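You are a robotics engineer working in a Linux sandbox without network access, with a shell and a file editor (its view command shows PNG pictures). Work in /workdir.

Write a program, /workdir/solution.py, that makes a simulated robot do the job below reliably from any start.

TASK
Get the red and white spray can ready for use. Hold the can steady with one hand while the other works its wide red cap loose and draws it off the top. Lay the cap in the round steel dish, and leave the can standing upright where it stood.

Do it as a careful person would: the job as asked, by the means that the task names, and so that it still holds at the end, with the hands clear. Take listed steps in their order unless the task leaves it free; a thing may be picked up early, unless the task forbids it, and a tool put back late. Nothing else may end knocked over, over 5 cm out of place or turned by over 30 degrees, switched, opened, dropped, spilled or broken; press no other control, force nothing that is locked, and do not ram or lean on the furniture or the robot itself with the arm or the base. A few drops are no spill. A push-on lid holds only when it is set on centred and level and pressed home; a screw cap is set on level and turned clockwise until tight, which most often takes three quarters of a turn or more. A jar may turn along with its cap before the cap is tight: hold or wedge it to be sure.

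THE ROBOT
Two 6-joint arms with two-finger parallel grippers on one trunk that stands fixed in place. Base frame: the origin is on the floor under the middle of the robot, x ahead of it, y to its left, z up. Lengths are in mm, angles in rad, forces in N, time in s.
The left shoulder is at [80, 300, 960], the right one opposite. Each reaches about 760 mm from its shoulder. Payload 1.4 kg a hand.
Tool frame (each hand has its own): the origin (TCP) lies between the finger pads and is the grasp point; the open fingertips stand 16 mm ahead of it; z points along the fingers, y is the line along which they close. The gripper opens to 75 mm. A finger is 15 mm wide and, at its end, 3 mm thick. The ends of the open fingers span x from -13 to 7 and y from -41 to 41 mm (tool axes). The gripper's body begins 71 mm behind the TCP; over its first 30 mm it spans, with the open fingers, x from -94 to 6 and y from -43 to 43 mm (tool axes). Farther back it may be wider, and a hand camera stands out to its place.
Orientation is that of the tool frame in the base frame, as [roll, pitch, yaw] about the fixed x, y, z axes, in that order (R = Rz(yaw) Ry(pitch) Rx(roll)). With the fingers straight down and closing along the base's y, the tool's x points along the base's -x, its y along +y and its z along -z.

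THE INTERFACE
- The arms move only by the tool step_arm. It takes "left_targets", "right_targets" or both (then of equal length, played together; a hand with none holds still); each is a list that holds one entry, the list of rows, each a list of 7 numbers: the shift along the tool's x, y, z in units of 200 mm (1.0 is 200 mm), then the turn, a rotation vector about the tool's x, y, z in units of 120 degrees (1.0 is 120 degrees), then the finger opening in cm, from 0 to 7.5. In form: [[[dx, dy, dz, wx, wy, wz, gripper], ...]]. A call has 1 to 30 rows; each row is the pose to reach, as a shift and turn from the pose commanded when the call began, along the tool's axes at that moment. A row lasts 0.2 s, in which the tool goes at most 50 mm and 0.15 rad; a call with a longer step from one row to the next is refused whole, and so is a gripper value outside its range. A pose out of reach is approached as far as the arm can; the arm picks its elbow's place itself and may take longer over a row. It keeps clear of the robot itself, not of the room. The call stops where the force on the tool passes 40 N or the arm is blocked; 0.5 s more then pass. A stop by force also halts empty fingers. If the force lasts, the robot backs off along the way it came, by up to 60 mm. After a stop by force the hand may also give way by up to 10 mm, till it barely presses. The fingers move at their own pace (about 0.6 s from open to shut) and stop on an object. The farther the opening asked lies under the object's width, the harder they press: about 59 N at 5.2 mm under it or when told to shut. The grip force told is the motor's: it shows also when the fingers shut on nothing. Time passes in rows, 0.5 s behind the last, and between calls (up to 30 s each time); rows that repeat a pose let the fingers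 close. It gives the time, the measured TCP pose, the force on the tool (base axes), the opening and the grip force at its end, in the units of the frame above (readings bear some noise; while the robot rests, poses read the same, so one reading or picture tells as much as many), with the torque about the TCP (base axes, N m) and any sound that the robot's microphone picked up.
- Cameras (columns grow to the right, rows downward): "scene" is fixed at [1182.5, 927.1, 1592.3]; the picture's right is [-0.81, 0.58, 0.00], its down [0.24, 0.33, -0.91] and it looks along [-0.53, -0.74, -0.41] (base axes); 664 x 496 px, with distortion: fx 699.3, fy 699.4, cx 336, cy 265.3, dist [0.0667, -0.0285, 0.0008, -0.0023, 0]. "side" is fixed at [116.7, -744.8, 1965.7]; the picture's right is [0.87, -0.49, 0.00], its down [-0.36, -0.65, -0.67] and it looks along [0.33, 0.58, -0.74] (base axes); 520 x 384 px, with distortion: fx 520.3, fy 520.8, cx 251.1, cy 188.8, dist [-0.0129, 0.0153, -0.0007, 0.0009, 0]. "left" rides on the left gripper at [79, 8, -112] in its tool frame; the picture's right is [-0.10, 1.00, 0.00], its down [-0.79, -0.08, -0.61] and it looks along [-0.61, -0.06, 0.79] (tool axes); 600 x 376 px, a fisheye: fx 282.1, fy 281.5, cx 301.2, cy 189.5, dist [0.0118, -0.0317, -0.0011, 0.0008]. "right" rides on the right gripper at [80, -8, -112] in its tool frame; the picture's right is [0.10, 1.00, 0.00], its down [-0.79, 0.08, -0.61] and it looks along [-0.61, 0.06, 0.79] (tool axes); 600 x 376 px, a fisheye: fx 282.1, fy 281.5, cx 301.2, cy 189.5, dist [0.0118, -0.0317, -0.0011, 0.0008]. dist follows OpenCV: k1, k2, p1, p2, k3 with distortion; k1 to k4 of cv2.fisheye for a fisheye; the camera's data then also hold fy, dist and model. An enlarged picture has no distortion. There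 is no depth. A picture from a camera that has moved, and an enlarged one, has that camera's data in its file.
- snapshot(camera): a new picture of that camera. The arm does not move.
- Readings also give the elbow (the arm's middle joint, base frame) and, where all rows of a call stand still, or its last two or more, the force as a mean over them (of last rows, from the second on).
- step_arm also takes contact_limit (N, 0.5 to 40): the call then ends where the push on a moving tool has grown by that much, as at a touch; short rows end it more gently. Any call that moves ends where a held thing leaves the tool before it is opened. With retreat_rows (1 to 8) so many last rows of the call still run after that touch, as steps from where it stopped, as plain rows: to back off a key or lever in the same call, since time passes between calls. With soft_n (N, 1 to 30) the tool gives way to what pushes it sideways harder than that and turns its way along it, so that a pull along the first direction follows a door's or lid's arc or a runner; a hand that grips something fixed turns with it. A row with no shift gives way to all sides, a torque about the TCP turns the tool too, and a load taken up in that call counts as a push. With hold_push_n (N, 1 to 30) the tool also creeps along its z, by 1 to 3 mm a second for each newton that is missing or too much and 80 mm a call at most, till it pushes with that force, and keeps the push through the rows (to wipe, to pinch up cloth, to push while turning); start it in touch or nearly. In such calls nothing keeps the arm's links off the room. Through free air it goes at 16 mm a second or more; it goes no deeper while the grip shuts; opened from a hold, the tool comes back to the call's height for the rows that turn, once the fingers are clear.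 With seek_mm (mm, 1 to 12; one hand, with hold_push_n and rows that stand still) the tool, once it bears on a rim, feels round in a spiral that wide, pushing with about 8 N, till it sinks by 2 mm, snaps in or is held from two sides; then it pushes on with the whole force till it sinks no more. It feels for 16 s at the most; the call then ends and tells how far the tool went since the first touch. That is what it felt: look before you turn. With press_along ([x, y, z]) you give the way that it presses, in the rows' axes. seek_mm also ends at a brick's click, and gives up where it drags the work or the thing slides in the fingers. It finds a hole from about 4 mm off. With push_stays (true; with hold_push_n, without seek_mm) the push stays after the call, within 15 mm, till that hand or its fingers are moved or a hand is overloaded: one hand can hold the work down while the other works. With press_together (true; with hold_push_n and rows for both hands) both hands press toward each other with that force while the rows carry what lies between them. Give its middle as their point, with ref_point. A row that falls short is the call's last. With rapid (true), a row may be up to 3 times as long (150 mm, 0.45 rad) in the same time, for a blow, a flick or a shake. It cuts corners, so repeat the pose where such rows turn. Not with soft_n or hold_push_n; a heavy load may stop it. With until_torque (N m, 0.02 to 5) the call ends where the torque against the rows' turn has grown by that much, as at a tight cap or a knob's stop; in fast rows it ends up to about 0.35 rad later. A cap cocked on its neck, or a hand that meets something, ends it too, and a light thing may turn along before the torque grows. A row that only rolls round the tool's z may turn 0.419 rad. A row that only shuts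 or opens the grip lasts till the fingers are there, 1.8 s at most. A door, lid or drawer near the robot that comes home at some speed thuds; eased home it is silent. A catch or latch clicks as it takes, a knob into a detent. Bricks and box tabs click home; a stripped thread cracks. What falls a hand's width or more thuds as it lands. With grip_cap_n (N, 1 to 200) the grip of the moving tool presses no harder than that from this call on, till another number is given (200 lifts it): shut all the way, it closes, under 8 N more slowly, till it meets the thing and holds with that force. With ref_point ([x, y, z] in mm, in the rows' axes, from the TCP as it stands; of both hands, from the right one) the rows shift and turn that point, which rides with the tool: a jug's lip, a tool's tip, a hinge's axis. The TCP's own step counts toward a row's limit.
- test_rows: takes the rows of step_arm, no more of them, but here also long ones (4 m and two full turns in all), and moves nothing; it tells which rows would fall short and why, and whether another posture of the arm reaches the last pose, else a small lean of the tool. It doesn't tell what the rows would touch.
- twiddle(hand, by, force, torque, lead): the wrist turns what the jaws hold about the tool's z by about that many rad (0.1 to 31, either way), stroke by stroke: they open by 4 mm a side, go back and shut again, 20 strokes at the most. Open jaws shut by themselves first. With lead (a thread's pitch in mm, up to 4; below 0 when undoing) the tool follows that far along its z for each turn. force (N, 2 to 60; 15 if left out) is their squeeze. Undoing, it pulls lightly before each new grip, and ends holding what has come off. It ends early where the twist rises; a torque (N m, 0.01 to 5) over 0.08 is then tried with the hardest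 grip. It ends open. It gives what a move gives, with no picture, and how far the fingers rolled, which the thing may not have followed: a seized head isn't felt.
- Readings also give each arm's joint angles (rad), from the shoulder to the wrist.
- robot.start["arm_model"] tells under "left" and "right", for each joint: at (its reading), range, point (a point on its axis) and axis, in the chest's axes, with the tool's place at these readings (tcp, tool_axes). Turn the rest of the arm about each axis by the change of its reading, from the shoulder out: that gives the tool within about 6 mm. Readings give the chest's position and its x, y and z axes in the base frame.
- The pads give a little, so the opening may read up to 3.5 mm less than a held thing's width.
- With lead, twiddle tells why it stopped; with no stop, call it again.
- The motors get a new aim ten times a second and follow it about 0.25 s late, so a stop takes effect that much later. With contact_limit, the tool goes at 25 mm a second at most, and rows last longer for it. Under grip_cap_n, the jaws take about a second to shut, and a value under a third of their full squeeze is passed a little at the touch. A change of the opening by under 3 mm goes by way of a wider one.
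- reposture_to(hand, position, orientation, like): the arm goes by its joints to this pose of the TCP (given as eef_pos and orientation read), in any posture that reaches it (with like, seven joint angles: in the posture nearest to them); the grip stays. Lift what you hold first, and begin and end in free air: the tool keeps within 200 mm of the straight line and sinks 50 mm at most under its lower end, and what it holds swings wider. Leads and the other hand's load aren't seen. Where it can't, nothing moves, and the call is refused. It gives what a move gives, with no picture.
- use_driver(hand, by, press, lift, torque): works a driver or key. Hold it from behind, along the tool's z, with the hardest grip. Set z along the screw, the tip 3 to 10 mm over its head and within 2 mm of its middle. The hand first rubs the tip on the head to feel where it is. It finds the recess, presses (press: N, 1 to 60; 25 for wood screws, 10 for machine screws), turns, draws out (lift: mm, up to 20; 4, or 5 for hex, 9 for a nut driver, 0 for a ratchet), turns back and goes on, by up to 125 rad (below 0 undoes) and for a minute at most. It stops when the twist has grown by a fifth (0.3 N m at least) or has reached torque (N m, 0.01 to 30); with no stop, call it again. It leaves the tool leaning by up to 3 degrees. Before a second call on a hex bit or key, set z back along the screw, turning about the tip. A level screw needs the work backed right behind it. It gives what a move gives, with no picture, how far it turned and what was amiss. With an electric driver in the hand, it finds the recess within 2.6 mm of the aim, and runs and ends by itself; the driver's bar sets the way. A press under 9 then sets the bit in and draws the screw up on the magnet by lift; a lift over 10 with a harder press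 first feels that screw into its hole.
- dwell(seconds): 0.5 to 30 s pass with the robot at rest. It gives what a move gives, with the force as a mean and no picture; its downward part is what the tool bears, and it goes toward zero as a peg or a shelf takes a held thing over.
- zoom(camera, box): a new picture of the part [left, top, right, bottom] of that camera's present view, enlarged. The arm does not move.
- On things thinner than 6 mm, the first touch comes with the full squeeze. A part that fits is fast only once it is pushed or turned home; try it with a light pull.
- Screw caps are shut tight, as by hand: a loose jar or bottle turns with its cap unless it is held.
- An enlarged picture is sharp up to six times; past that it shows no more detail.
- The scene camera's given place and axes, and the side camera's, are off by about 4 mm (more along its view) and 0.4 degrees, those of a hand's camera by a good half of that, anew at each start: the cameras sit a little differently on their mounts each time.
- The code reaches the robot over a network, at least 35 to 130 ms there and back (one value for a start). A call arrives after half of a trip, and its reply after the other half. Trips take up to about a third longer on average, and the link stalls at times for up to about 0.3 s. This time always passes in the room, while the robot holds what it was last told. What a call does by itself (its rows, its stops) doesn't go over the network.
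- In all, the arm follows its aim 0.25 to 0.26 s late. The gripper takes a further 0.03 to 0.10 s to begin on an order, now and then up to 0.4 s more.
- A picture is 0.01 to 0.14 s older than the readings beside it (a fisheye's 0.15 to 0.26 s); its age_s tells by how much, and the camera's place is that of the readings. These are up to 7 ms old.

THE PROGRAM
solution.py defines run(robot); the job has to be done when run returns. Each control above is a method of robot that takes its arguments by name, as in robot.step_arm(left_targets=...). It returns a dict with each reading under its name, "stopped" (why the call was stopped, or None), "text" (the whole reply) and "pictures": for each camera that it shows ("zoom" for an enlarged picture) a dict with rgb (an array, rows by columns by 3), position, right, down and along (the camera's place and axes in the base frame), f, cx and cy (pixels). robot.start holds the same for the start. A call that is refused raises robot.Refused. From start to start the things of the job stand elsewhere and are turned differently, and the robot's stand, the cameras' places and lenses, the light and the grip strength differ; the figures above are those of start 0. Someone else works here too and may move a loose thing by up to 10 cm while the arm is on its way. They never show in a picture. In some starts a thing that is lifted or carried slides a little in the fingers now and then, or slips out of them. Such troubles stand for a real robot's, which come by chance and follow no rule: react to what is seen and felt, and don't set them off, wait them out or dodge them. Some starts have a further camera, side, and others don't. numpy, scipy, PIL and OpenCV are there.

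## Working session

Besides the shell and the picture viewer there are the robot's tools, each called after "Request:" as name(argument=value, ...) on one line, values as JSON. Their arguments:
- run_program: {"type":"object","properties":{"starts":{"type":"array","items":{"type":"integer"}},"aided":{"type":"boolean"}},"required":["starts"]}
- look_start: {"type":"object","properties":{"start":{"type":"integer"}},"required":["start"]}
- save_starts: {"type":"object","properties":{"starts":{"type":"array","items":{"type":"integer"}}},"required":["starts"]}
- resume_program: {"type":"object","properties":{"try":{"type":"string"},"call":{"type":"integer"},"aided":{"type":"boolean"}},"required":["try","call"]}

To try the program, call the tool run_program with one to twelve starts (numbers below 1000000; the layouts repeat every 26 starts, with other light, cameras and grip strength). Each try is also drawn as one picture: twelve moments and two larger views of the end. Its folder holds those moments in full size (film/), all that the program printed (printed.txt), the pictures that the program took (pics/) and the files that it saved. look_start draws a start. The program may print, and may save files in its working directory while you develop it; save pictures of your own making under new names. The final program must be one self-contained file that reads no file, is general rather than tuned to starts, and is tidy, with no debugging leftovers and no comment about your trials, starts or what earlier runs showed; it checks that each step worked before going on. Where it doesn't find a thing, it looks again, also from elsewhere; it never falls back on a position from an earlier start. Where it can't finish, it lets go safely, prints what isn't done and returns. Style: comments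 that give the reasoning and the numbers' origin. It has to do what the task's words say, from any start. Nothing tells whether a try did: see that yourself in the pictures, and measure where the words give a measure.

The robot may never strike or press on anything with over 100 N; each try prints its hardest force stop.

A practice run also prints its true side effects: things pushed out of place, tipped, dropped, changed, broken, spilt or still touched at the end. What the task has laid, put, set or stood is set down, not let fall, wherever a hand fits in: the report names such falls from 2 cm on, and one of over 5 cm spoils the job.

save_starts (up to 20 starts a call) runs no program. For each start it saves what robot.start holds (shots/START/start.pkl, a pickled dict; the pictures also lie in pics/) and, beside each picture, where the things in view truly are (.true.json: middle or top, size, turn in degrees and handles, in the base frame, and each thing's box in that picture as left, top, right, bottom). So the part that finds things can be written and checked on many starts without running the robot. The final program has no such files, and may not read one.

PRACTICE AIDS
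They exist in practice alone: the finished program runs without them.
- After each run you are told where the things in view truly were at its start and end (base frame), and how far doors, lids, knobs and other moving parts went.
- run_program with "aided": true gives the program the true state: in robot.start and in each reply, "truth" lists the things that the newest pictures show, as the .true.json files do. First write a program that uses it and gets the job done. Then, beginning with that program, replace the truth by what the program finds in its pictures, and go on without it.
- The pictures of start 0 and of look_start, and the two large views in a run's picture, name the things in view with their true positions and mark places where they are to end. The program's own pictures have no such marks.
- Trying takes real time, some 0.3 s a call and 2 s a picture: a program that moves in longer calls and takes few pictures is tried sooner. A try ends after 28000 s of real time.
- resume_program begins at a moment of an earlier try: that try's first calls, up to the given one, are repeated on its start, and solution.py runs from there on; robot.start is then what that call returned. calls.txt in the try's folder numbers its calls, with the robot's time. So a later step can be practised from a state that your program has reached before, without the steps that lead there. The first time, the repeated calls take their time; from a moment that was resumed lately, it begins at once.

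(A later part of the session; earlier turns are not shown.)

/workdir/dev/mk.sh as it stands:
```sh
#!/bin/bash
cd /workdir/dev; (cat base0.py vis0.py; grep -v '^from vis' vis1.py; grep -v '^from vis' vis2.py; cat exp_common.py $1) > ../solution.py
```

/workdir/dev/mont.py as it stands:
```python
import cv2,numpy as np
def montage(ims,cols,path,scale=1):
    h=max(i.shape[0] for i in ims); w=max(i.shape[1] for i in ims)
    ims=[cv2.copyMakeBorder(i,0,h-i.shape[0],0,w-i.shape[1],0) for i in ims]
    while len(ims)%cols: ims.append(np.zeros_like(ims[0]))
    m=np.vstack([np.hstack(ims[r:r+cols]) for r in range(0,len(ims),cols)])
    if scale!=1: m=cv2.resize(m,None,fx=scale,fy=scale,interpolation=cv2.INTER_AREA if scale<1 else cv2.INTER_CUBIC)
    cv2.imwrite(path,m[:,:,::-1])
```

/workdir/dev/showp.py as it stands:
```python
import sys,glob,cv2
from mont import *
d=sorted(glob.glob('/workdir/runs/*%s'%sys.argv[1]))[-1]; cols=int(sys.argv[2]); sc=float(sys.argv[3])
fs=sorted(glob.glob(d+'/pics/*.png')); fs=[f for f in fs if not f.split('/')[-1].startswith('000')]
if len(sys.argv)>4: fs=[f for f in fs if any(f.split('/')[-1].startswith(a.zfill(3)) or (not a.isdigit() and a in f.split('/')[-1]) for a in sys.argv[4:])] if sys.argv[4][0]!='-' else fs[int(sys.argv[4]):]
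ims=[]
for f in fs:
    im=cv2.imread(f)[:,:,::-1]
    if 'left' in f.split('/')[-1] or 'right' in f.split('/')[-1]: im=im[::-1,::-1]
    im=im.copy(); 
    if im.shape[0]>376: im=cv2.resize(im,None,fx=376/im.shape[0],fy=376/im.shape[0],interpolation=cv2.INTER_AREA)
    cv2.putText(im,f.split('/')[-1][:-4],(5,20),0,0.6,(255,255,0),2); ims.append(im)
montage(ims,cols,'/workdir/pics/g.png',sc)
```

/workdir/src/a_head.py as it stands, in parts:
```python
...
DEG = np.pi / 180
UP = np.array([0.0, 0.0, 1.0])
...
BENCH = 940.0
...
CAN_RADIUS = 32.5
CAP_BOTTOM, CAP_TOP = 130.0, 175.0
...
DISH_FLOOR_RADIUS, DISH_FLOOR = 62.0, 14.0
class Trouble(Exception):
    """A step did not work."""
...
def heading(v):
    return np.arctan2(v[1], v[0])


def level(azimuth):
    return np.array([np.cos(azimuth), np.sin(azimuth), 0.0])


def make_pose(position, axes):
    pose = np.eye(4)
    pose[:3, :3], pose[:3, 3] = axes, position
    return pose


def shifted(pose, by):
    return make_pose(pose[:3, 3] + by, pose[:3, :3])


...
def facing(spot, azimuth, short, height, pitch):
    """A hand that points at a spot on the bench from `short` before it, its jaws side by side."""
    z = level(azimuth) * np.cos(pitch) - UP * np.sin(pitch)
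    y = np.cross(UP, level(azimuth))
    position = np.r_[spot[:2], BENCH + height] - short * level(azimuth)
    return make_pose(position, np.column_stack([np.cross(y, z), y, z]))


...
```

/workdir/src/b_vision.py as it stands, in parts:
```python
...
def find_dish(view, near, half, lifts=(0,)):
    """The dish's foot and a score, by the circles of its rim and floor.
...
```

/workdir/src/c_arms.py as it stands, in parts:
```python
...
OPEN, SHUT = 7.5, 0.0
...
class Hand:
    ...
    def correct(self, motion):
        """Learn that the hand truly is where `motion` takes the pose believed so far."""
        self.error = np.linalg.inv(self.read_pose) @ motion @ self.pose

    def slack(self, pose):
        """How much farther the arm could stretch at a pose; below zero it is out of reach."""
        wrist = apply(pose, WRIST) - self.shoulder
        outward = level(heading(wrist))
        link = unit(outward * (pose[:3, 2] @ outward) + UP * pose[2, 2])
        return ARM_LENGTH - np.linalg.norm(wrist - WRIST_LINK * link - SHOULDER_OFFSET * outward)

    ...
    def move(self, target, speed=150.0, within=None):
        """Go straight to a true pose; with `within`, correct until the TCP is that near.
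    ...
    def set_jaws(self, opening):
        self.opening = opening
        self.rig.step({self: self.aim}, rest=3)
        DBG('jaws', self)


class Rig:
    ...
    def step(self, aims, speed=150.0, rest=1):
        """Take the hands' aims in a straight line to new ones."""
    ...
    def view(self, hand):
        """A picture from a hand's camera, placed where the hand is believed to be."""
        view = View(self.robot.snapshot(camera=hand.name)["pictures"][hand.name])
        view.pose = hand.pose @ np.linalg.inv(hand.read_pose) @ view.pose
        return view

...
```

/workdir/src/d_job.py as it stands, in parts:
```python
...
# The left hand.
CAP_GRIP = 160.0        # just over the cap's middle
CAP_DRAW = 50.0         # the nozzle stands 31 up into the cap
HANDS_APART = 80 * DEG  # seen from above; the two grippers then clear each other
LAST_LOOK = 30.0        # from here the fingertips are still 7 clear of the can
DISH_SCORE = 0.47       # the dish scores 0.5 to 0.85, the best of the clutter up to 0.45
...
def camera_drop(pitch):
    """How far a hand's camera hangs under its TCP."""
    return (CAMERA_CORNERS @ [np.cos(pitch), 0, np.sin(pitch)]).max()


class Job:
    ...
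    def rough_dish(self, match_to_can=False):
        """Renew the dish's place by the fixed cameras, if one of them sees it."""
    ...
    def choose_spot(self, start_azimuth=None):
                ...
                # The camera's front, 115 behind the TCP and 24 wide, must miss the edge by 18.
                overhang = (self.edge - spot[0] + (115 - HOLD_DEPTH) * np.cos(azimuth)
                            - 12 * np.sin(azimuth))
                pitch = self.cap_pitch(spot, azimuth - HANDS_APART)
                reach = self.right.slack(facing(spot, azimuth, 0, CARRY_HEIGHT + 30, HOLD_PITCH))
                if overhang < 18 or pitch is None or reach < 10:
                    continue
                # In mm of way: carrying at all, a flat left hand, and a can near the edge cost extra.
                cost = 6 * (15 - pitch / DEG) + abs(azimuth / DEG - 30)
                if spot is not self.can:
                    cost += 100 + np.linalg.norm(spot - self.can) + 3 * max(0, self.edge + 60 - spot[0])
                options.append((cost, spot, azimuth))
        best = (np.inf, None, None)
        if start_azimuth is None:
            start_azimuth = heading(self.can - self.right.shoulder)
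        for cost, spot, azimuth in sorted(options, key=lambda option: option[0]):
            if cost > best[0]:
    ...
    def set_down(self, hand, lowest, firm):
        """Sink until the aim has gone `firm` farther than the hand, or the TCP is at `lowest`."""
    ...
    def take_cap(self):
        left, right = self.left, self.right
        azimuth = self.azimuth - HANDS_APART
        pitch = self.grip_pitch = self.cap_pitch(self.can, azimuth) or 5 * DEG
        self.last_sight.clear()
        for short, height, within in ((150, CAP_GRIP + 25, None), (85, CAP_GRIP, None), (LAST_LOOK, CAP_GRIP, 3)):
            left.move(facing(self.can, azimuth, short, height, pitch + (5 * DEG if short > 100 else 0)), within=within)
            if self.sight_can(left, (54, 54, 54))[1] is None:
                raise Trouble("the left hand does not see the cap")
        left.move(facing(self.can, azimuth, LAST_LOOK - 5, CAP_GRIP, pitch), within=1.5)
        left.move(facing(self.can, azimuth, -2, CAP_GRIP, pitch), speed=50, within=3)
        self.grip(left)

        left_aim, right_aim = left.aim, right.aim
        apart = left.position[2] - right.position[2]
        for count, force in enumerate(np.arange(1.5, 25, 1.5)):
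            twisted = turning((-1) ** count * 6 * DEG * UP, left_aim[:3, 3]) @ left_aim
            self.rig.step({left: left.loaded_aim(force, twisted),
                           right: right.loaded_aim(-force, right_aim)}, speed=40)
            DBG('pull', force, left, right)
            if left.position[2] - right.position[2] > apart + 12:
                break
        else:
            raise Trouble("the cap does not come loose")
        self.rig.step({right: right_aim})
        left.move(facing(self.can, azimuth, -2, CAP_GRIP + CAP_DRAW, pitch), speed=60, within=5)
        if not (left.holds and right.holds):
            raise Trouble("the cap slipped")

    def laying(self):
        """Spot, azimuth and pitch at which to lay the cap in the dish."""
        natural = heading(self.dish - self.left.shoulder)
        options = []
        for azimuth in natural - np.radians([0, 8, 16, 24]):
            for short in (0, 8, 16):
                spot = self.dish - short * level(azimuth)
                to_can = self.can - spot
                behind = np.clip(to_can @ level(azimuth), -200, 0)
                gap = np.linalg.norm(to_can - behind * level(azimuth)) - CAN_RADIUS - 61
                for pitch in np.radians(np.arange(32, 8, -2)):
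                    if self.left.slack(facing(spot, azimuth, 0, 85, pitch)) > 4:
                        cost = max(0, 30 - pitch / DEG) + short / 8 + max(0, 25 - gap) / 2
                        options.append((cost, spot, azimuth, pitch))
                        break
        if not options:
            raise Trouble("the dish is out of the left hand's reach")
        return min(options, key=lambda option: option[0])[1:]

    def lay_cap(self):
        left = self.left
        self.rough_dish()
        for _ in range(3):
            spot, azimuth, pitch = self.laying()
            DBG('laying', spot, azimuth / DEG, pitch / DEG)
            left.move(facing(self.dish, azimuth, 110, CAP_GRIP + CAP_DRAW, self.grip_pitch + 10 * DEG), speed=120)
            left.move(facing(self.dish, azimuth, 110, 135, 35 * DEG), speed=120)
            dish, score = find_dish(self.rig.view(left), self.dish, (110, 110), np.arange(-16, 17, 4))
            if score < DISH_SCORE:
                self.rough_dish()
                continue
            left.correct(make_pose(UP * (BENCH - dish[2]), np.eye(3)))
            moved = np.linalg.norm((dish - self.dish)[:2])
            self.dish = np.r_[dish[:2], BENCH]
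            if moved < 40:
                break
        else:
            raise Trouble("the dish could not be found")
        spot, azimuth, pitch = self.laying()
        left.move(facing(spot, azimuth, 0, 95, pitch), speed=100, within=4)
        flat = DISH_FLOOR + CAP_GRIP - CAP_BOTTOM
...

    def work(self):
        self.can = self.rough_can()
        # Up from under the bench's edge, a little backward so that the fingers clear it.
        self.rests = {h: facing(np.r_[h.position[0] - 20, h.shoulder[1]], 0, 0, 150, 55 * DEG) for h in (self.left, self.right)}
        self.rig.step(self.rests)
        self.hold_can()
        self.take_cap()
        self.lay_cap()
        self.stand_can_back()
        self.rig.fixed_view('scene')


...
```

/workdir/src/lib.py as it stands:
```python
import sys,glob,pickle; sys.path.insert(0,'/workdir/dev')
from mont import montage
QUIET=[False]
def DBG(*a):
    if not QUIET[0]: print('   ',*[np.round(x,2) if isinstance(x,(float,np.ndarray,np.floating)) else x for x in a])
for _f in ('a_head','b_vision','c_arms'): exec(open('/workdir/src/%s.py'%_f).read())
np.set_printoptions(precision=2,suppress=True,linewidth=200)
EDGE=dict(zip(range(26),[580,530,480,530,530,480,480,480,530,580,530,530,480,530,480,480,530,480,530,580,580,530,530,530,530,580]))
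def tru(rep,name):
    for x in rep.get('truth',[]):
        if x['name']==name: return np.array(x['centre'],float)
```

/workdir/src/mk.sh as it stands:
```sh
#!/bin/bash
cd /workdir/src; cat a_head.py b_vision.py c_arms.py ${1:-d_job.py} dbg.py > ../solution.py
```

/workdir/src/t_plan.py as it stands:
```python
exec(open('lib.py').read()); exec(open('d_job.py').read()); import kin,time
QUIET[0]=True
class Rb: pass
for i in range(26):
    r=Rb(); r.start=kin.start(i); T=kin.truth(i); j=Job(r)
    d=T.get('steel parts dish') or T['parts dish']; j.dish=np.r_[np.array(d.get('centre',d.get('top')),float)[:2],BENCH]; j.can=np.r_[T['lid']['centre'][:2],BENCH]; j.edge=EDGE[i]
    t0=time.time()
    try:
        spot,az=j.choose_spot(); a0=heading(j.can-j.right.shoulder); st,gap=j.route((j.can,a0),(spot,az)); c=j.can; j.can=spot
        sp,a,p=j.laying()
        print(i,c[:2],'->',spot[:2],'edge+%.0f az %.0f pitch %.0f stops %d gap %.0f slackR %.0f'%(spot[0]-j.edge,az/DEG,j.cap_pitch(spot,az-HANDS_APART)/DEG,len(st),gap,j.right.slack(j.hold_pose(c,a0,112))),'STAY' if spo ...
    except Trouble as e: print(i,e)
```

```bash
cd /workdir/src; python3 - <<'EOF'
s=open('d_job.py').read()
s=s.replace('''CAP_GRIP = 160.0        # just over the cap's middle
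''','''CAP_GRIP = 162.0        # on the cap's upper half, which keeps the hand high over the dish
CAP_SHORT = 3.0         # the TCP stays this far before the cap's axis, for the sake of reach
''')
s=s.replace("left.move(facing(self.can, azimuth, -2, CAP_GRIP, pitch), speed=50, within=3)","left.move(facing(self.can, azimuth, CAP_SHORT, CAP_GRIP, pitch), speed=50, within=2.5)")
s=s.replace("left.move(facing(self.can, azimuth, -2, CAP_GRIP + CAP_DRAW, pitch), speed=60, within=5)","left.move(facing(self.can, azimuth, CAP_SHORT, CAP_GRIP + CAP_DRAW, pitch), speed=60, within=5)")
s=s.replace("cost = 6 * (15 - pitch / DEG) + abs(azimuth / DEG - 30)","cost = 10 * (15 - pitch / DEG) + abs(azimuth / DEG - 30)")
a=s.index('    def laying(self):'); b=s.index('    def work(self):')
s=s[:a]+'''    def laying(self):
        """TCP's spot, azimuth, pitch and lowest height for laying the cap in the dish.

        At 26 degrees the camera stays 10 over the bench while the cap lies on the dish's floor.
        For a far dish the hand is flatter and uses the near side, up to 24 of the 29 to spare.
        """
        natural = heading(self.dish - self.left.shoulder)
        options = []
        for azimuth in natural - np.radians([0, 6, 12, 18, 24]):
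            for short in (0, 8, 16, 24):
                spot = self.dish - (short + CAP_SHORT) * level(azimuth)
                # The gripper is 122 wide, and passes the can on its way.
                behind = np.clip((self.can - spot) @ level(azimuth), -200, 0)
                gap = np.linalg.norm(self.can - spot - behind * level(azimuth)) - CAN_RADIUS - 61
                for pitch in np.radians(np.arange(26, 8, -2)):
                    lowest = max(CAP_LAID - 5, camera_drop(pitch) + 5)
                    if self.left.slack(facing(spot, azimuth, 0, lowest + 5, pitch)) > 1:
                        cost = 26 - pitch / DEG + short / 8 + max(0, 20 - gap) / 2
                        options.append((cost, spot, azimuth, pitch, lowest))
                        break
        if not options:
            raise Trouble("the dish is out of the left hand's reach")
        return min(options, key=lambda option: option[0])[1:]

    def before_dish(self, azimuth, height, pitch):
        """The left hand's pose 110 before the dish, or as near as it reaches."""
        poses = [facing(self.dish, azimuth, short, height, pitch) for short in range(110, 260, 10)]
        return next((pose for pose in poses if self.left.slack(pose) > 8), poses[-1])

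    def lay_cap(self):
        left = self.left
        self.rough_dish()
        for _ in range(3):
            azimuth = self.laying()[1]
            left.move(self.before_dish(azimuth, CAP_GRIP + CAP_DRAW, self.grip_pitch + 5 * DEG), speed=120)
            left.move(self.before_dish(azimuth, 135, 35 * DEG), speed=120)
            dish, score = find_dish(self.rig.view(left), self.dish, (110, 110), np.arange(-16, 17, 4))
            if score < DISH_SCORE:
                self.rough_dish()
                continue
            left.correct(make_pose(UP * (BENCH - dish[2]), np.eye(3)))
            moved = np.linalg.norm((dish - self.dish)[:2])
            self.dish = np.r_[dish[:2], BENCH]
            if moved < 40:
                break
        else:
            raise Trouble("the dish could not be found")
        spot, azimuth, pitch, lowest = self.laying()
        DBG('laying', spot, azimuth / DEG, pitch / DEG, lowest)
        poses = [facing(spot, azimuth, 0, 100, pitch - flatter * DEG) for flatter in range(0, 12, 2)]
        over = next((pose for pose in poses if left.slack(pose) > 3), poses[-1])
        left.move(over, speed=100, within=4)
        left.move(facing(spot, azimuth, 0, max(CAP_LAID + 22, lowest + 4), pitch), speed=50)
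        excess = self.set_down(left, BENCH + lowest + 4, 7)
        self.rig.step({left: shifted(left.aim, max(excess, 0) * UP)})
        self.rig.view(left)
        left.set_jaws(OPEN)
        left.move(shifted(over, 10 * UP - 8 * level(azimuth)), speed=60)
        left.move(self.before_dish(azimuth, 135, 35 * DEG))
        self.rig.view(left)
        left.move(self.rests[left])

'''+s[b:]
s=s.replace("HANDS_APART =","CAP_LAID = DISH_FLOOR + CAP_GRIP - CAP_BOTTOM   # the TCP's height with the cap flat in the dish\nHANDS_APART =")
open('d_job.py','w').write(s)
EOF
sed -i 's/sp,a,p=j.laying()/sp,a,p,lo=j.laying()/' t_plan.py; python3 t_plan.py | sed -n '1p;15p;21p'; ./mk.sh
```

```text
0 [ 635. -134.] -> [634. -38.] edge+54 az 40 pitch 10 stops 1 gap 144 slackR 121  lay short 3 az -8 p 26 0.4s
14 [ 597. -222.] -> [ 550. -182.] edge+70 az 30 pitch 5 stops 1 gap 27 slackR 170  lay short 3 az -34 p 26 0.7s
20 [ 649. -210.] -> [626. -90.] edge+46 az 40 pitch 5 stops 1 gap 24 slackR 124  lay short 27 az -32 p 12 0.5s
```

Request:
run_program(starts=[1,13], aided=true)

```text
start 1: the program ran to its end; ended at 93 s after 74 calls; force stops 0; side effects: spray lubricant is still touched; spray lubricant/cap is still touched; picture: runs/013_start1/film.png
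truly, at the start (base frame, mm): penetrating oil can middle [684.0, -67.0, 1021.0], turned 47.0 degrees; parts dish top [645.0, 185.0, 954.0], turned -130.0 degrees; steel parts dish middle [645.0, 185.0, 961.0], turned -130.0 degrees; lid middle [684.0, -67.0, 1093.0], turned 47.0 degrees; orange flat screwdriver middle [830.0, -252.0, 953.0], turned -86.0 degrees
truly, at the end (base frame, mm): penetrating oil can middle [614.0, -50.0, 1021.0], turned 55.0 degrees; parts dish top [645.0, 185.0, 954.0], turned -130.0 degrees; lid middle [663.0, 165.0, 1036.0], turned 88.0 degrees; steel parts dish middle [645.0, 185.0, 961.0], turned -130.0 degrees; broad plastic scraper middle [826.0, -52.0, 942.0], turned -87.0 degrees; orange flat screwdriver middle [830.0, -252.0, 953.0], turned -86.0 degrees; microfibre cloth middle [953.0, 197.0, 943.0], its own corners [[787.0, 366.0, 944.0], [785.0, 43.0, 943.0], [1108.0, 34.0, 944.0], [1110.0, 358.0, 943.0]], 100% lying open; shaft handwheel middle [950.0, -203.0, 1019.0], turned to -0.0 degrees (shut 0.0, open 360.0)
truly, parts that move: shaft handwheel turns from 0 (shut) to 360 (open) degrees: -0 at the start, -0 to -0 on the way, -0 at the end; hex cover bolt turns from 0 (shut) to 180 (open) degrees: 0 at the start, 0 to 0 on the way, 0 at the end
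Not done: the left hand did not get to its place

start 13: the program ran to its end; ended at 77 s after 62 calls; force stops 0; side effects: none; picture: runs/013_start13/film.png
truly, at the start (base frame, mm): penetrating oil can middle [588.0, -67.0, 1021.0], turned 42.0 degrees; parts dish top [613.0, 168.0, 954.0], turned 5.0 degrees; steel parts dish middle [613.0, 168.0, 961.0], turned 5.0 degrees; lid middle [588.0, -67.0, 1093.0], turned 42.0 degrees
truly, at the end (base frame, mm): penetrating oil can middle [579.0, -64.0, 1021.0], turned 43.0 degrees; parts dish top [613.0, 168.0, 954.0], turned 5.0 degrees; lid middle [616.0, 169.0, 977.0], turned 77.0 degrees; steel parts dish middle [613.0, 168.0, 961.0], turned 5.0 degrees
truly, parts that move: shaft handwheel turns from 0 (shut) to 360 (open) degrees: -0 at the start, -0 to -0 on the way, -0 at the end; hex cover bolt turns from 0 (shut) to 180 (open) degrees: 0 at the start, 0 to 0 on the way, 0 at the end
```

```bash
cd /workdir/runs; cat 013_start1/log.txt | cut -c1-210
```

```text
snap 1 side ((penet (684.00 -67.00 1021.00) 0) (steel (645.00 185.00 961.00) 0) (lid (684.00 -67.00 1093.00) 0))
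can 0.74 0.93 [688.39 -56.4 940. ] [0. -0. 1.] [692. -54. 940.]
move t5 r [481.9 -136.6 1125.7] [20.6 50.6 0.1] w75.0 F[-3 -2 -2] lead[0 2 -2] -> [483.2 -135.9 1120. ] [21.2 52. 0. ]
snap 2 right ((penet (684.00 -67.00 1021.00) 0) (lid (684.00 -67.00 1093.00) 0) (steel (645.00 185.00 961.00) 0))
can 0.96 0.88 [691.03 -70.5 955.68] [-0.04 -0.01 1. ] [688.39 -68.4 958. ]
sight t5 r [476.3 -137.4 1117.7] [21.2 52.6 0.9] w75.0 F[-3 -2 -2] lead[0 2 -2] [679.16 -72.17 940. ] [9.36 1.23 2.63] [-0.35 2.02 0.29]
edge 0.61 (156.00 -0.02)
dish ([640.05 178.43 940. ] 0.61)
survey [677.55 -67.57 940. ] 521.55 [640.05 178.43 940. ]
plan (187.48 [591.55 -51.57 940. ] 0.52)
move t9 r [573.5 -104. 1066.7] [21. 10. -0.3] w75.0 F[0 0 2] lead[1 -1 -8] -> [574.6 -106.3 1060. ] [20.6 10. 0. ]
snap 3 right ((penet (684.00 -67.00 1021.00) 0) (lid (684.00 -67.00 1093.00) 0) (steel (645.00 185.00 961.00) 0))
can 0.81 0.99 [675.59 -67.08 939.42] [0.04 0.01 1. ] [725.55 -49.57 958. ]
yaw -0.09 [109.11 36.87] [103.2 35.05]
sight t9 r [576.4 -103.8 1062.8] [20.9 7.7 -0.8] w75.0 F[0 0 2] lead[1 -1 -8] [683.62 -66.17 940. ] [12.88 1.6 5.92] [-0.8 -0.28 -0.93]
move t10 r [653.7 -77.5 1037.8] [20.8 10. -0.2] w75.0 F[-7 -1 -1] lead[3 0 -6] -> [655.5 -76.7 1040. ] [20.6 10. 0. ]
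snap 4 right ((penet (684.00 -67.00 1021.00) 0) (lid (684.00 -67.00 1093.00) 0) (steel (645.00 185.00 961.00) 0))
can 0.78 0.90 [685.57 -61.26 938.43] [-0.04 -0.02 1. ] [689.62 -60.17 946. ]
yaw 2.30 [69.95 24.48] [74.37 22.72]
sight t10 r [648.7 -73.1 1040.7] [23.1 12.3 -0.4] w75.0 F[-7 -1 -1] lead[3 0 -6] [676.33 -57.59 940. ] [10.63 7.42 2.23] [-3. 2.03 -1.62]
move t14 r [653.7 -65.9 1039.3] [20.5 9.9 0.1] w75.0 F[1 0 1] lead[-1 1 -9] -> [652.9 -66.4 1040. ] [20.6 10. 0. ]
move t16 r [679.1 -55.8 1039.5] [20.6 10.2 0.1] w75.0 F[-5 -2 -1] lead[1 0 -5] -> [679.1 -56.5 1040. ] [20.6 10. 0. ]
snap 5 side ((penet (684.00 -67.00 1021.00) 0) (lid (684.00 -67.00 1093.00) 0) (steel (645.00 185.00 961.00) 0))
dish ([648.83 196. 940. ] 0.64)
rough dish [648.83 196. 940. ] [638.83 188.41 940. ]
plan (186.37 [590.33 -49.59 940. ] 0.52)
jaws t19 r [679.1 -55.4 1039.5] [20.7 10.2 0.1] w65.0 F[-4 -2 1] lead[1 0 -5]
load t20 r [678.8 -56.1 1040.8] [20.7 10.3 0. ] w65.0 F[-5 -2 -3] lead[3 1 17]
move t26 r [679.9 -55.6 1050.5] [20.6 10.2 -0.1] w65.0 F[-2 0 -5] lead[4 1 48] -> [679.1 -56.5 1052. ] [20.6 10. 0. ]
move t28 r [592.2 -47.6 1053.6] [30.5 9.7 0.5] w65.0 F[6 1 -2] lead[1 1 44] -> [592.9 -48.1 1052. ] [30. 10. 0.]
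down t30 r [591.6 -48. 1049.2] [30.6 9.5 0.5] w65.0 F[4 2 -2] lead[1 2 40] 3.60
down t30 r [590.4 -48.1 1045.4] [30.5 9.2 0.5] w65.0 F[4 2 -2] lead[3 2 36] 7.80
down t32 r [589.7 -49. 1041.9] [30.6 8.6 0.4] w65.0 F[1 0 -2] lead[3 3 32] 12.31
down t33 r [589.7 -48.8 1041.6] [30.5 7.6 0.2] w65.0 F[1 1 -1] lead[4 3 24] 20.02
down t34 r [590.2 -48.4 1041.8] [30.5 6.3 0.1] w65.0 F[-1 0 1] lead[3 3 16] 28.23
down t36 r [591.4 -47.7 1042.4] [30.5 4.9 -0.1] w65.0 F[-1 0 1] lead[2 2 7] 36.86
jaws t37 r [593. -46.9 1049.5] [30.5 3.2 -0.6] w75.0 F[-2 0 2] lead[1 1 0]
move t40 r [593.3 -47.4 983.2] [30.1 9.7 -0.1] w75.0 F[1 0 2] lead[1 -1 -10] -> [592.9 -48.1 982. ] [30. 10. 0.]
jaws t42 r [593.3 -47.2 983.1] [30.1 9.6 -0.1] w64.7 F[-2 -1 2] lead[1 -1 -10]
move t44 l [489.6 68.4 1126.1] [-49.6 20.5 -0.6] w75.0 F[-4 2 -2] lead[2 -3 3] -> [493.9 65.3 1127. ] [-50. 20. -0.]
snap 6 left ((penet (609.00 -54.00 1021.00) 0) (lid (609.00 -54.00 1093.00) 0) (steel (645.00 185.00 961.00) 0))
can 0.99 0.78 [602.71 -52.66 925.02] [0.05 -0.04 1. ] [620.33 -67.59 928. ]
sight t44 l [466.5 78.7 1130. ] [-49.3 16.8 0.4] w75.0 F[-4 2 -2] lead[2 -3 3] [590.33 -49.59 940. ] [4.47 -10.93 -22.72] [-0.32 -3.65 0.97]
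move t46 l [534.8 15.7 1103.5] [-50.5 14.9 0.1] w75.0 F[-5 3 -3] lead[3 -3 1] -> [535.7 15.5 1102. ] [-50. 15. 0.]
snap 7 left ((penet (609.00 -54.00 1021.00) 0) (lid (609.00 -54.00 1093.00) 0) (steel (645.00 185.00 961.00) 0))
can 0.85 0.90 [592.79 -47.65 937.03] [-0.01 0.01 1. ] [602.33 -55.59 940. ]
yaw 1.82 [69.33 -61.7 ] [69.77 -66.17]
sight t46 l [532.3 10.3 1107.7] [-48.7 15.8 -0.1] w75.0 F[-5 3 -3] lead[3 -3 1] [590.33 -49.59 940. ] [-0.31 -16.35 -21.57] [-2.02 -2.81 0.29]
move t50 l [571.3 -27.2 1103.8] [-50.1 14.7 -0.1] w75.0 F[0 0 1] lead[0 -2 -10] -> [571. -26.6 1102. ] [-50. 15. 0.]
snap 8 left ((penet (609.00 -54.00 1021.00) 0) (lid (609.00 -54.00 1093.00) 0) (steel (645.00 185.00 961.00) 0))
can 0.82 0.85 [588.94 -48.59 938.36] [0. -0.01 1. ] [602.33 -67.59 940. ]
yaw -0.54 [42.74 -37.14] [43.19 -36.82]
sight t50 l [572.3 -27.1 1105.3] [-50.7 14.3 -0.1] w75.0 F[0 0 1] lead[0 -2 -10] [590.33 -49.59 940. ] [-1.88 -15.58 -21.48] [-1.49 -3.17 0.42]
move t56 l [573.8 -31.3 1102.2] [-50.2 15.1 -0. ] w75.0 F[-1 1 -1] lead[0 0 -4] -> [574.3 -30.4 1102. ] [-50. 15. 0.]
move t57 l [588.4 -45.2 1101.3] [-49.8 15.1 0.2] w75.0 F[-9 6 -4] lead[0 -3 -4] -> [588.4 -47.3 1102. ] [-50. 15. 0.]
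jaws t59 l [589.4 -44.9 1101.8] [-49.4 15. 0.3] w64.4 F[-2 1 0] lead[-1 -3 -4]
pull 1.50 t60 l [589.3 -46.6 1102. ] [-45. 15. 0.4] w64.1 F[1 2 0] lead[-1 -3 8] t60 r [593.3 -47.2 982.8] [30.5 9.6 0. ] w64.7 F[2 0 3] lead[-1 -2 -22]
pull 3.00 t61 l [594.2 -41.8 1103.6] [-52.8 15.4 -0. ] w64.1 F[-1 0 -4] lead[-6 -5 20] t61 r [596. -48.5 982.3] [29.1 9.1 0.5] w64.7 F[-1 0 4] lead[-6 -1 -33]
pull 4.50 t62 l [589.9 -45.1 1103. ] [-44.6 14.9 0.9] w64.1 F[6 -2 -1] lead[-4 -6 32] t62 r [594.7 -44.5 981.5] [31.2 8.7 -0. ] w64.7 F[-2 -2 6] lead[-6 -6 -44]
pull 6.00 t64 l [595.2 -40.4 1104.8] [-52.5 16. 0.1] w64.1 F[7 -4 -2] lead[-8 -7 45] t64 r [597.2 -45.5 981.2] [29.2 8.3 0.6] w64.7 F[-4 -1 5] lead[-10 -6 -56]
pull 7.50 t65 l [590.4 -41.8 1104.1] [-44.3 15.1 1.2] w64.1 F[2 2 -3] lead[-7 -9 56] t65 r [596.3 -41.9 980.3] [31.8 7.8 -0.3] w64.7 F[-5 -3 7] lead[-11 -10 -67]
!! None (heard: pop)
pull 9.00 t66 l [595.7 -43.2 1121.1] [-53.8 13.6 0.9] w64.7 F[3 -3 -2] lead[-9 -4 54] t66 r [601.2 -42.8 979.7] [29.5 7.2 0.2] w64.7 F[-7 -3 7] lead[-18 -10 -78]
!! None (left hand out of reach, approached as far as the arm can: row 2 (row 2: the arm is stretched; short by 7.0 mm and 0.105 rad))
!! None (left hand out of reach, approached as far as the arm can: row 1 (row 1: the arm is stretched; short by 6.0 mm and 0.07 rad))
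!! None (left hand out of reach, approached as far as the arm can: row 1 (row 1: the arm is stretched; short by 7.0 mm and 0.052 rad))
!! None (left hand out of reach, approached as far as the arm can: row 1 (row 1: the arm is stretched; short by 7.0 mm and 0.052 rad))
!! None (left hand out of reach, approached as far as the arm can: row 1 (row 1: the arm is stretched; short by 7.0 mm and 0.052 rad))
move t72 l [585. -44.5 1154.3] [-52.9 11.4 1.8] w64.1 F[3 0 1] lead[14 -9 -51] -> [588.4 -47.3 1152. ] [-50. 15. 0.]
snap 9 side ((penet (615.00 -50.00 1021.00) 1) (lid (606.00 -57.00 1151.00) 5) (steel (645.00 185.00 961.00) 0))
dish ([586.33 338.5 940. ] 0.32)
snap 10 scene ((penet (615.00 -50.00 1021.00) 1) (lid (606.00 -57.00 1144.00) 4) (steel (645.00 185.00 961.00) 0))
dish ([651.33 188.5 940. ] 0.67)
rough dish [651.33 188.5 940. ] [638.83 188.41 940. ]
move t77 l [636.5 204.5 1104.8] [-20.6 18.2 -18.1] w63.8 F[0 -1 0] lead[-92 1 0] -> [530.8 209.2 1152. ] [-10.9 20. -0. ]
move t78 l [568.7 225.6 1025.8] [-3.1 27.5 1.4] w63.8 F[4 0 2] lead[-130 -18 47] -> [530.8 209.2 1075. ] [-10.9 35. -0. ]
snap 11 left ((penet (614.00 -50.00 1021.00) 1) (lid (580.00 239.00 1010.00) 10) (steel (645.00 185.00 961.00) 0))
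dish ([622.33 146.91 936. ] 0.37)
snap 12 side ((penet (614.00 -50.00 1021.00) 1) (lid (580.00 239.00 1010.00) 10) (steel (645.00 185.00 961.00) 0))
dish ([651.33 193.5 940. ] 0.57)
rough dish [651.33 193.5 940. ] [638.83 188.41 940. ]
move t83 l [476.4 254.8 1117.7] [-9.2 20.2 1.1] w63.8 F[0 -2 -2] lead[-75 -64 81] -> [530.8 209.2 1152. ] [-10.9 20. -0. ]
move t85 l [520.1 188.9 1108.3] [-9. 34. 6.9] w63.8 F[-6 1 -3] lead[-65 -44 46] -> [530.8 209.2 1075. ] [-10.9 35. -0. ]
snap 13 left ((penet (614.00 -50.00 1021.00) 1) (lid (532.00 201.00 1091.00) 17) (steel (645.00 185.00 961.00) 0))
dish ([632.33 174.41 944. ] 0.60)
laying [629.4 175.05 940. ] -12.38 26.00 41.38
move t93 l [650. 156.5 1048.7] [-11.6 25.9 1.4] w63.8 F[5 -2 2] lead[-102 15 -2] -> [629.4 175.1 1040. ] [-12.4 26. -0. ]
TROUBLE the left hand did not get to its place
```

View /workdir/runs/013_start1/film.png

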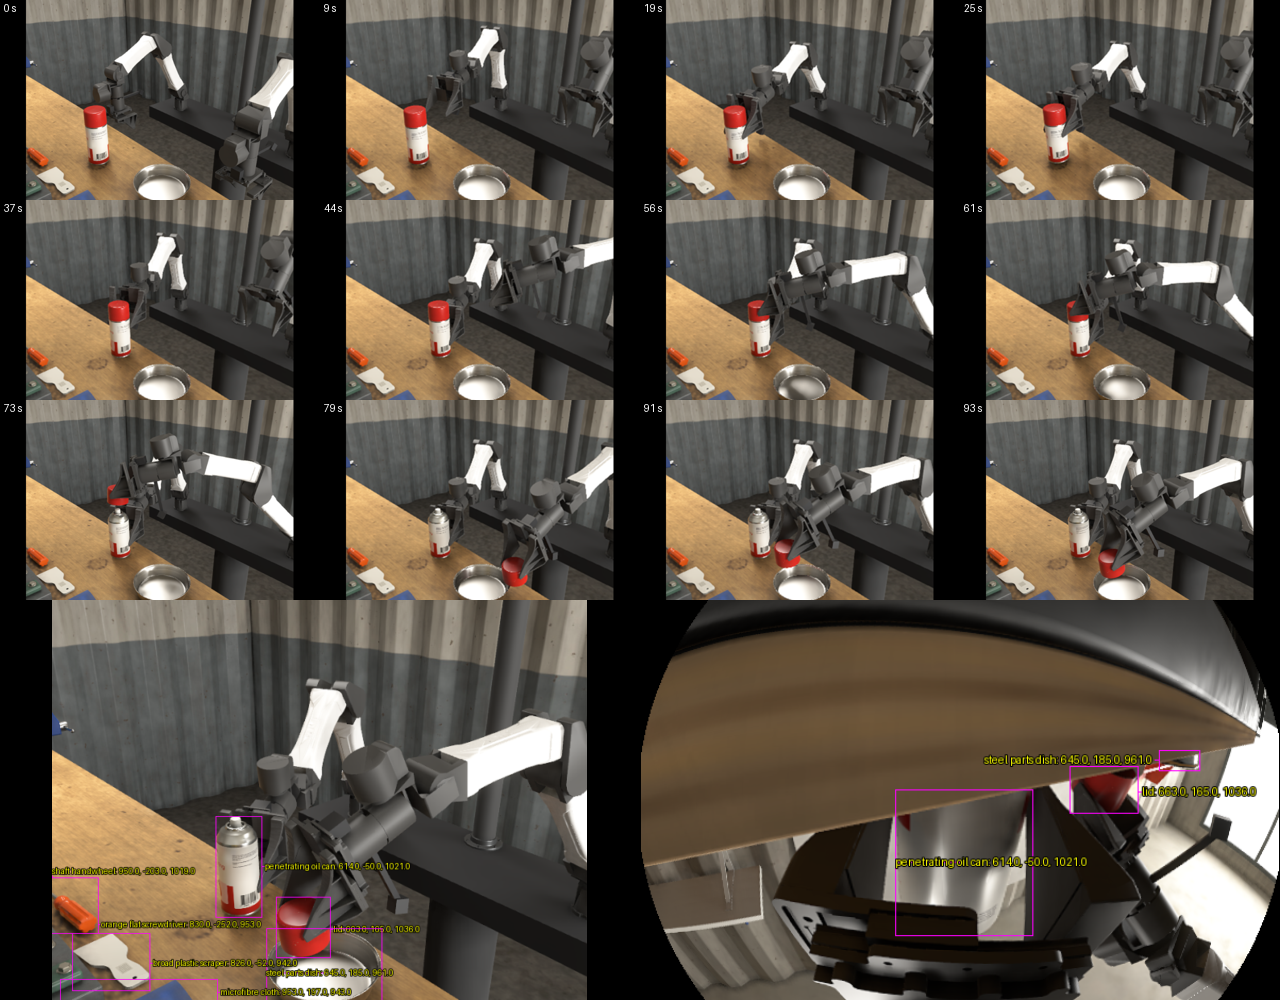

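```bash
cd /workdir/runs; grep -v '^can\|^yaw' 013_start13/log.txt | cut -c1-180 | sed -n '4,70p' | sed 's/(steel[^)]*) 0)//'
```

```text
sight t4 r [384. -162.7 1120.5] [21.1 51.8 -3.2] w74.9 F[-3 -2 -3] lead[1 1 1] [593.39 -74.43 940. ] [2.43 -5.56 0.79] [1.58 0.51 -1.26]
edge 0.96 (60.00 0.00)
dish ([546.89 364.07 940. ] 0.51)
survey [593.39 -74.43 940. ] 533.39 [546.89 364.07 940. ]
plan (50.00 [593.39 -74.43 940. ] 0.52)
move t8 r [499.2 -127.6 1066.2] [30.2 9.7 -0.7] w74.9 F[0 1 2] lead[0 -1 -5] -> [498.1 -129.4 1060. ] [30. 10. 0.]
snap 3 right ((penet (588.00 -67.00 1021.00) 0) (lid (588.00 -67.00 1093.00) 0) )
sight t8 r [499.1 -125.3 1062.1] [30.7 8.8 0.1] w74.9 F[0 1 2] lead[0 -1 -5] [594.08 -71.81 940. ] [6.29 -3.65 2.54] [1.09 -0.36 -0.52]
move t11 r [568.7 -85.8 1040.1] [30.1 10.1 0.1] w74.9 F[-3 -2 -1] lead[1 2 -2] -> [568.1 -86.8 1040. ] [30. 10. 0.]
snap 4 right ((penet (588.00 -67.00 1021.00) 0) (lid (588.00 -67.00 1093.00) 0) )
sight t11 r [564.3 -82.8 1041.4] [32.1 11.8 -0.4] w74.9 F[-3 -2 -1] lead[1 2 -2] [587.24 -65.05 940. ] [5.51 1.27 0.19] [-0.82 1.31 -1.36]
move t14 r [566.7 -76.9 1039.4] [29.8 9.7 -0. ] w74.9 F[1 -1 2] lead[-1 1 -6] -> [565.6 -77.6 1040. ] [30. 10. 0.]
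move t16 r [589.9 -63.4 1039.9] [30.2 10.1 0.1] w74.9 F[-4 -3 0] lead[0 3 -3] -> [589.8 -63.6 1040. ] [30. 10. 0.]
move t19 r [589.7 -63. 982. ] [29.8 9.9 -0.1] w74.9 F[-1 0 2] lead[-1 1 -7] -> [589.8 -63.6 982. ] [30. 10. 0.]
jaws t21 r [589.8 -62.7 981.9] [29.8 9.8 0.1] w64.4 F[0 -1 2] lead[-1 1 -7]
move t24 l [489.6 52.9 1127.8] [-49.1 15. -0.5] w74.9 F[-4 2 -1] lead[1 -4 2] -> [490.8 49.9 1127. ] [-50. 15. 0.]
snap 5 left ((penet (588.00 -68.00 1021.00) 0) (lid (588.00 -68.00 1093.00) 0) )
sight t24 l [503.8 60. 1118.7] [-49.1 16.5 -0.4] w74.9 F[-4 2 -1] lead[1 -4 2] [587.24 -65.05 940. ] [7.59 15.42 6.14] [-0.04 1.48 0.1 ]
move t25 l [530.8 -0.5 1102. ] [-50.9 10.3 0.7] w74.9 F[-4 1 -1] lead[3 -3 2] -> [532.6 0.1 1102. ] [-50. 10. 0.]
snap 6 left ((penet (588.00 -68.00 1021.00) 0) (lid (588.00 -68.00 1093.00) 0) )
sight t25 l [525.9 -6.4 1102. ] [-48.2 10.1 0.8] w74.9 F[-4 1 -1] lead[3 -3 2] [587.24 -65.05 940. ] [7.3 7.83 7.56] [-2.73 1.37 -0.31]
move t28 l [568.3 -42.2 1102.6] [-49.6 10.1 -0.1] w74.9 F[-4 3 -1] lead[0 -3 -5] -> [568. -42.1 1102. ] [-50. 10. 0.]
snap 7 left ((penet (588.00 -68.00 1021.00) 0) (lid (588.00 -68.00 1093.00) 0) )
sight t28 l [568.1 -42.1 1103. ] [-49.5 11. -0.1] w74.9 F[-4 3 -1] lead[0 -3 -5] [587.24 -65.05 940. ] [6.92 7.8 7.31] [-2.85 2.31 -0.38]
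move t30 l [571.3 -46.7 1101. ] [-50.4 10.1 -0.1] w74.9 F[-4 2 0] lead[2 -2 0] -> [571.2 -45.9 1102. ] [-50. 10. 0.]
move t33 l [585.8 -62.7 1104.2] [-50.1 9.7 0.1] w74.9 F[-3 2 -1] lead[1 -2 -7] -> [585.3 -62.8 1102. ] [-50. 10. 0.]
jaws t34 l [587.5 -61. 1104.7] [-49.6 9.6 0.3] w64.8 F[-2 2 1] lead[-1 -3 -8]
pull 1.50 t36 l [587.7 -61.4 1105.4] [-45. 9.7 0.4] w64.8 F[5 -1 3] lead[-2 -2 5] t36 r [589.5 -62.5 981.9] [30.2 9.5 0.3] w64.4 F[0 0 4] lead[-2 0 -18]
pull 3.00 t37 l [590.4 -60. 1105.8] [-53. 10.2 -0.1] w64.8 F[1 0 -2] lead[-5 -5 17] t37 r [592.1 -64. 981.2] [29. 9.1 0.1] w64.4 F[-3 -2 3] lead[-7 1 -29]
!! None (heard: pop)
pull 4.50 t38 l [587. -63.4 1121.7] [-44.8 7.5 1.2] w65.8 F[6 -3 1] lead[-2 0 14] t38 r [590.6 -60.2 980.7] [30.9 8.8 0.2] w64.4 F[-2 -2 6] lead[-7 -4 -41]
move t42 l [584.8 -62.9 1151.7] [-50.1 10.7 -0.6] w64.8 F[-6 2 -3] lead[3 0 -2] -> [585.3 -62.8 1152. ] [-50. 10. 0.]
snap 8 side ((penet (589.00 -66.00 1021.00) 1) (lid (583.00 -73.00 1140.00) 1) )
dish ([613.24 168.5 940. ] 0.43)
snap 9 scene ((penet (589.00 -66.00 1021.00) 1) (lid (583.00 -73.00 1140.00) 1) )
dish ([628.24 163.5 940. ] 0.78)
rough dish [628.24 163.5 940. ] [540.74 373.45 940. ]
move t46 l [525.5 187.6 1147.2] [-13.7 15.4 0.6] w64.8 F[6 -1 4] lead[-1 2 3] -> [521.3 189.2 1152. ] [-13.5 15. -0. ]
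move t48 l [518.9 190.2 1077.7] [-13.6 34.4 0.3] w64.8 F[-2 0 -2] lead[1 1 0] -> [521.3 189.2 1075. ] [-13.5 35. -0. ]
snap 10 left ((penet (580.00 -64.00 1022.00) 1) (lid (517.00 182.00 1070.00) 23) )
dish ([616.74 174.5 932. ] 0.68)
laying [613.81 175.16 940. ] -12.72 26.00 41.38
move t52 l [611.3 175. 1039.4] [-12.5 26.7 -0.3] w64.8 F[-3 0 0] lead[4 1 0] -> [613.8 175.2 1040. ] [-12.7 26. -0. ]
move t53 l [616.3 175.6 1014.9] [-12.6 25.5 -0.4] w64.8 F[0 0 1] lead[1 1 -7] -> [613.8 175.2 1008. ] [-12.7 26. -0. ]
down t54 l [616.2 175.8 1006.1] [-12.5 25.5 -0.4] w64.8 F[0 0 2] lead[1 1 -6] -0.80
down t55 l [617.4 175.4 1000. ] [-12.5 25.2 -0.4] w64.8 F[0 0 2] lead[0 1 -8] 1.12
down t56 l [619.4 175.2 999.3] [-12.5 24.1 -0.4] w64.8 F[0 0 3] lead[-2 1 -15] 8.38
snap 11 left ((penet (580.00 -65.00 1022.00) 1) (lid (620.00 165.00 983.00) 13) )
jaws t59 l [617.5 175. 997.2] [-12.6 24.9 -0.4] w74.9 F[-2 1 0] lead[0 1 -5]
move t61 l [606. 177.6 1035.2] [-12.6 27.6 0. ] w74.9 F[0 0 -2] lead[0 1 10] -> [606. 176.9 1050. ] [-12.7 26. -0. ]
move t63 l [512.7 198.8 1085.2] [-12.6 33.9 0.2] w74.9 F[3 -1 1] lead[-3 1 0] -> [509.4 198.7 1075. ] [-12.7 35. 0. ]
snap 12 left ((penet (580.00 -65.00 1021.00) 1) (lid (616.00 169.00 977.00) 0) )
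move t65 l [376. 300. 1086.4] [-0.1 55.5 -0.2] w74.9 F[0 -1 -1] lead[-2 1 4] -> [377.6 300.1 1090. ] [0. 55. 0.]
jaws t67 r [587.7 -59.3 976.8] [30.8 10.1 0.2] w74.9 F[-1 0 -1] lead[1 -2 -2]
move t71 r [590.1 -63.8 1039.4] [29.8 10.2 0.1] w74.9 F[1 1 -1] lead[1 -2 16] -> [589.8 -63.6 1040. ] [30. 10. 0.]
move t73 r [547.1 -90.2 1056.7] [29.6 8.7 -0.2] w74.9 F[4 1 0] lead[-2 -1 5] -> [543.9 -90.1 1045. ] [30. 10. 0.]
snap 13 right ((penet (579.00 -64.00 1021.00) 0) (lid (616.00 169.00 977.00) 0) )
move t74 r [492.9 -119.2 1065.6] [29.8 8.8 -0.1] w74.9 F[3 2 0] lead[-2 -2 -1] -> [492. -120.1 1060. ] [30. 10. 0.]
snap 14 right ((penet (579.00 -64.00 1021.00) 0) (lid (616.00 169.00 977.00) 0) )
move t77 r [393.1 -176.2 1119.7] [30.9 52.2 0.7] w74.9 F[-4 -1 -4] lead[1 -1 -1] -> [396.7 -175.1 1120. ] [30. 52. -0.]
snap 15 right ((penet (579.00 -64.00 1021.00) 0) (lid (616.00 169.00 977.00) 0) )
snap 16 scene ((penet (579.00 -64.00 1021.00) 0) (lid (616.00 169.00 977.00) 0) )
```

```bash
cd /workdir/dev; python3 showp.py 013_start13 3 0.9 -7
```

```text
(no output)
```

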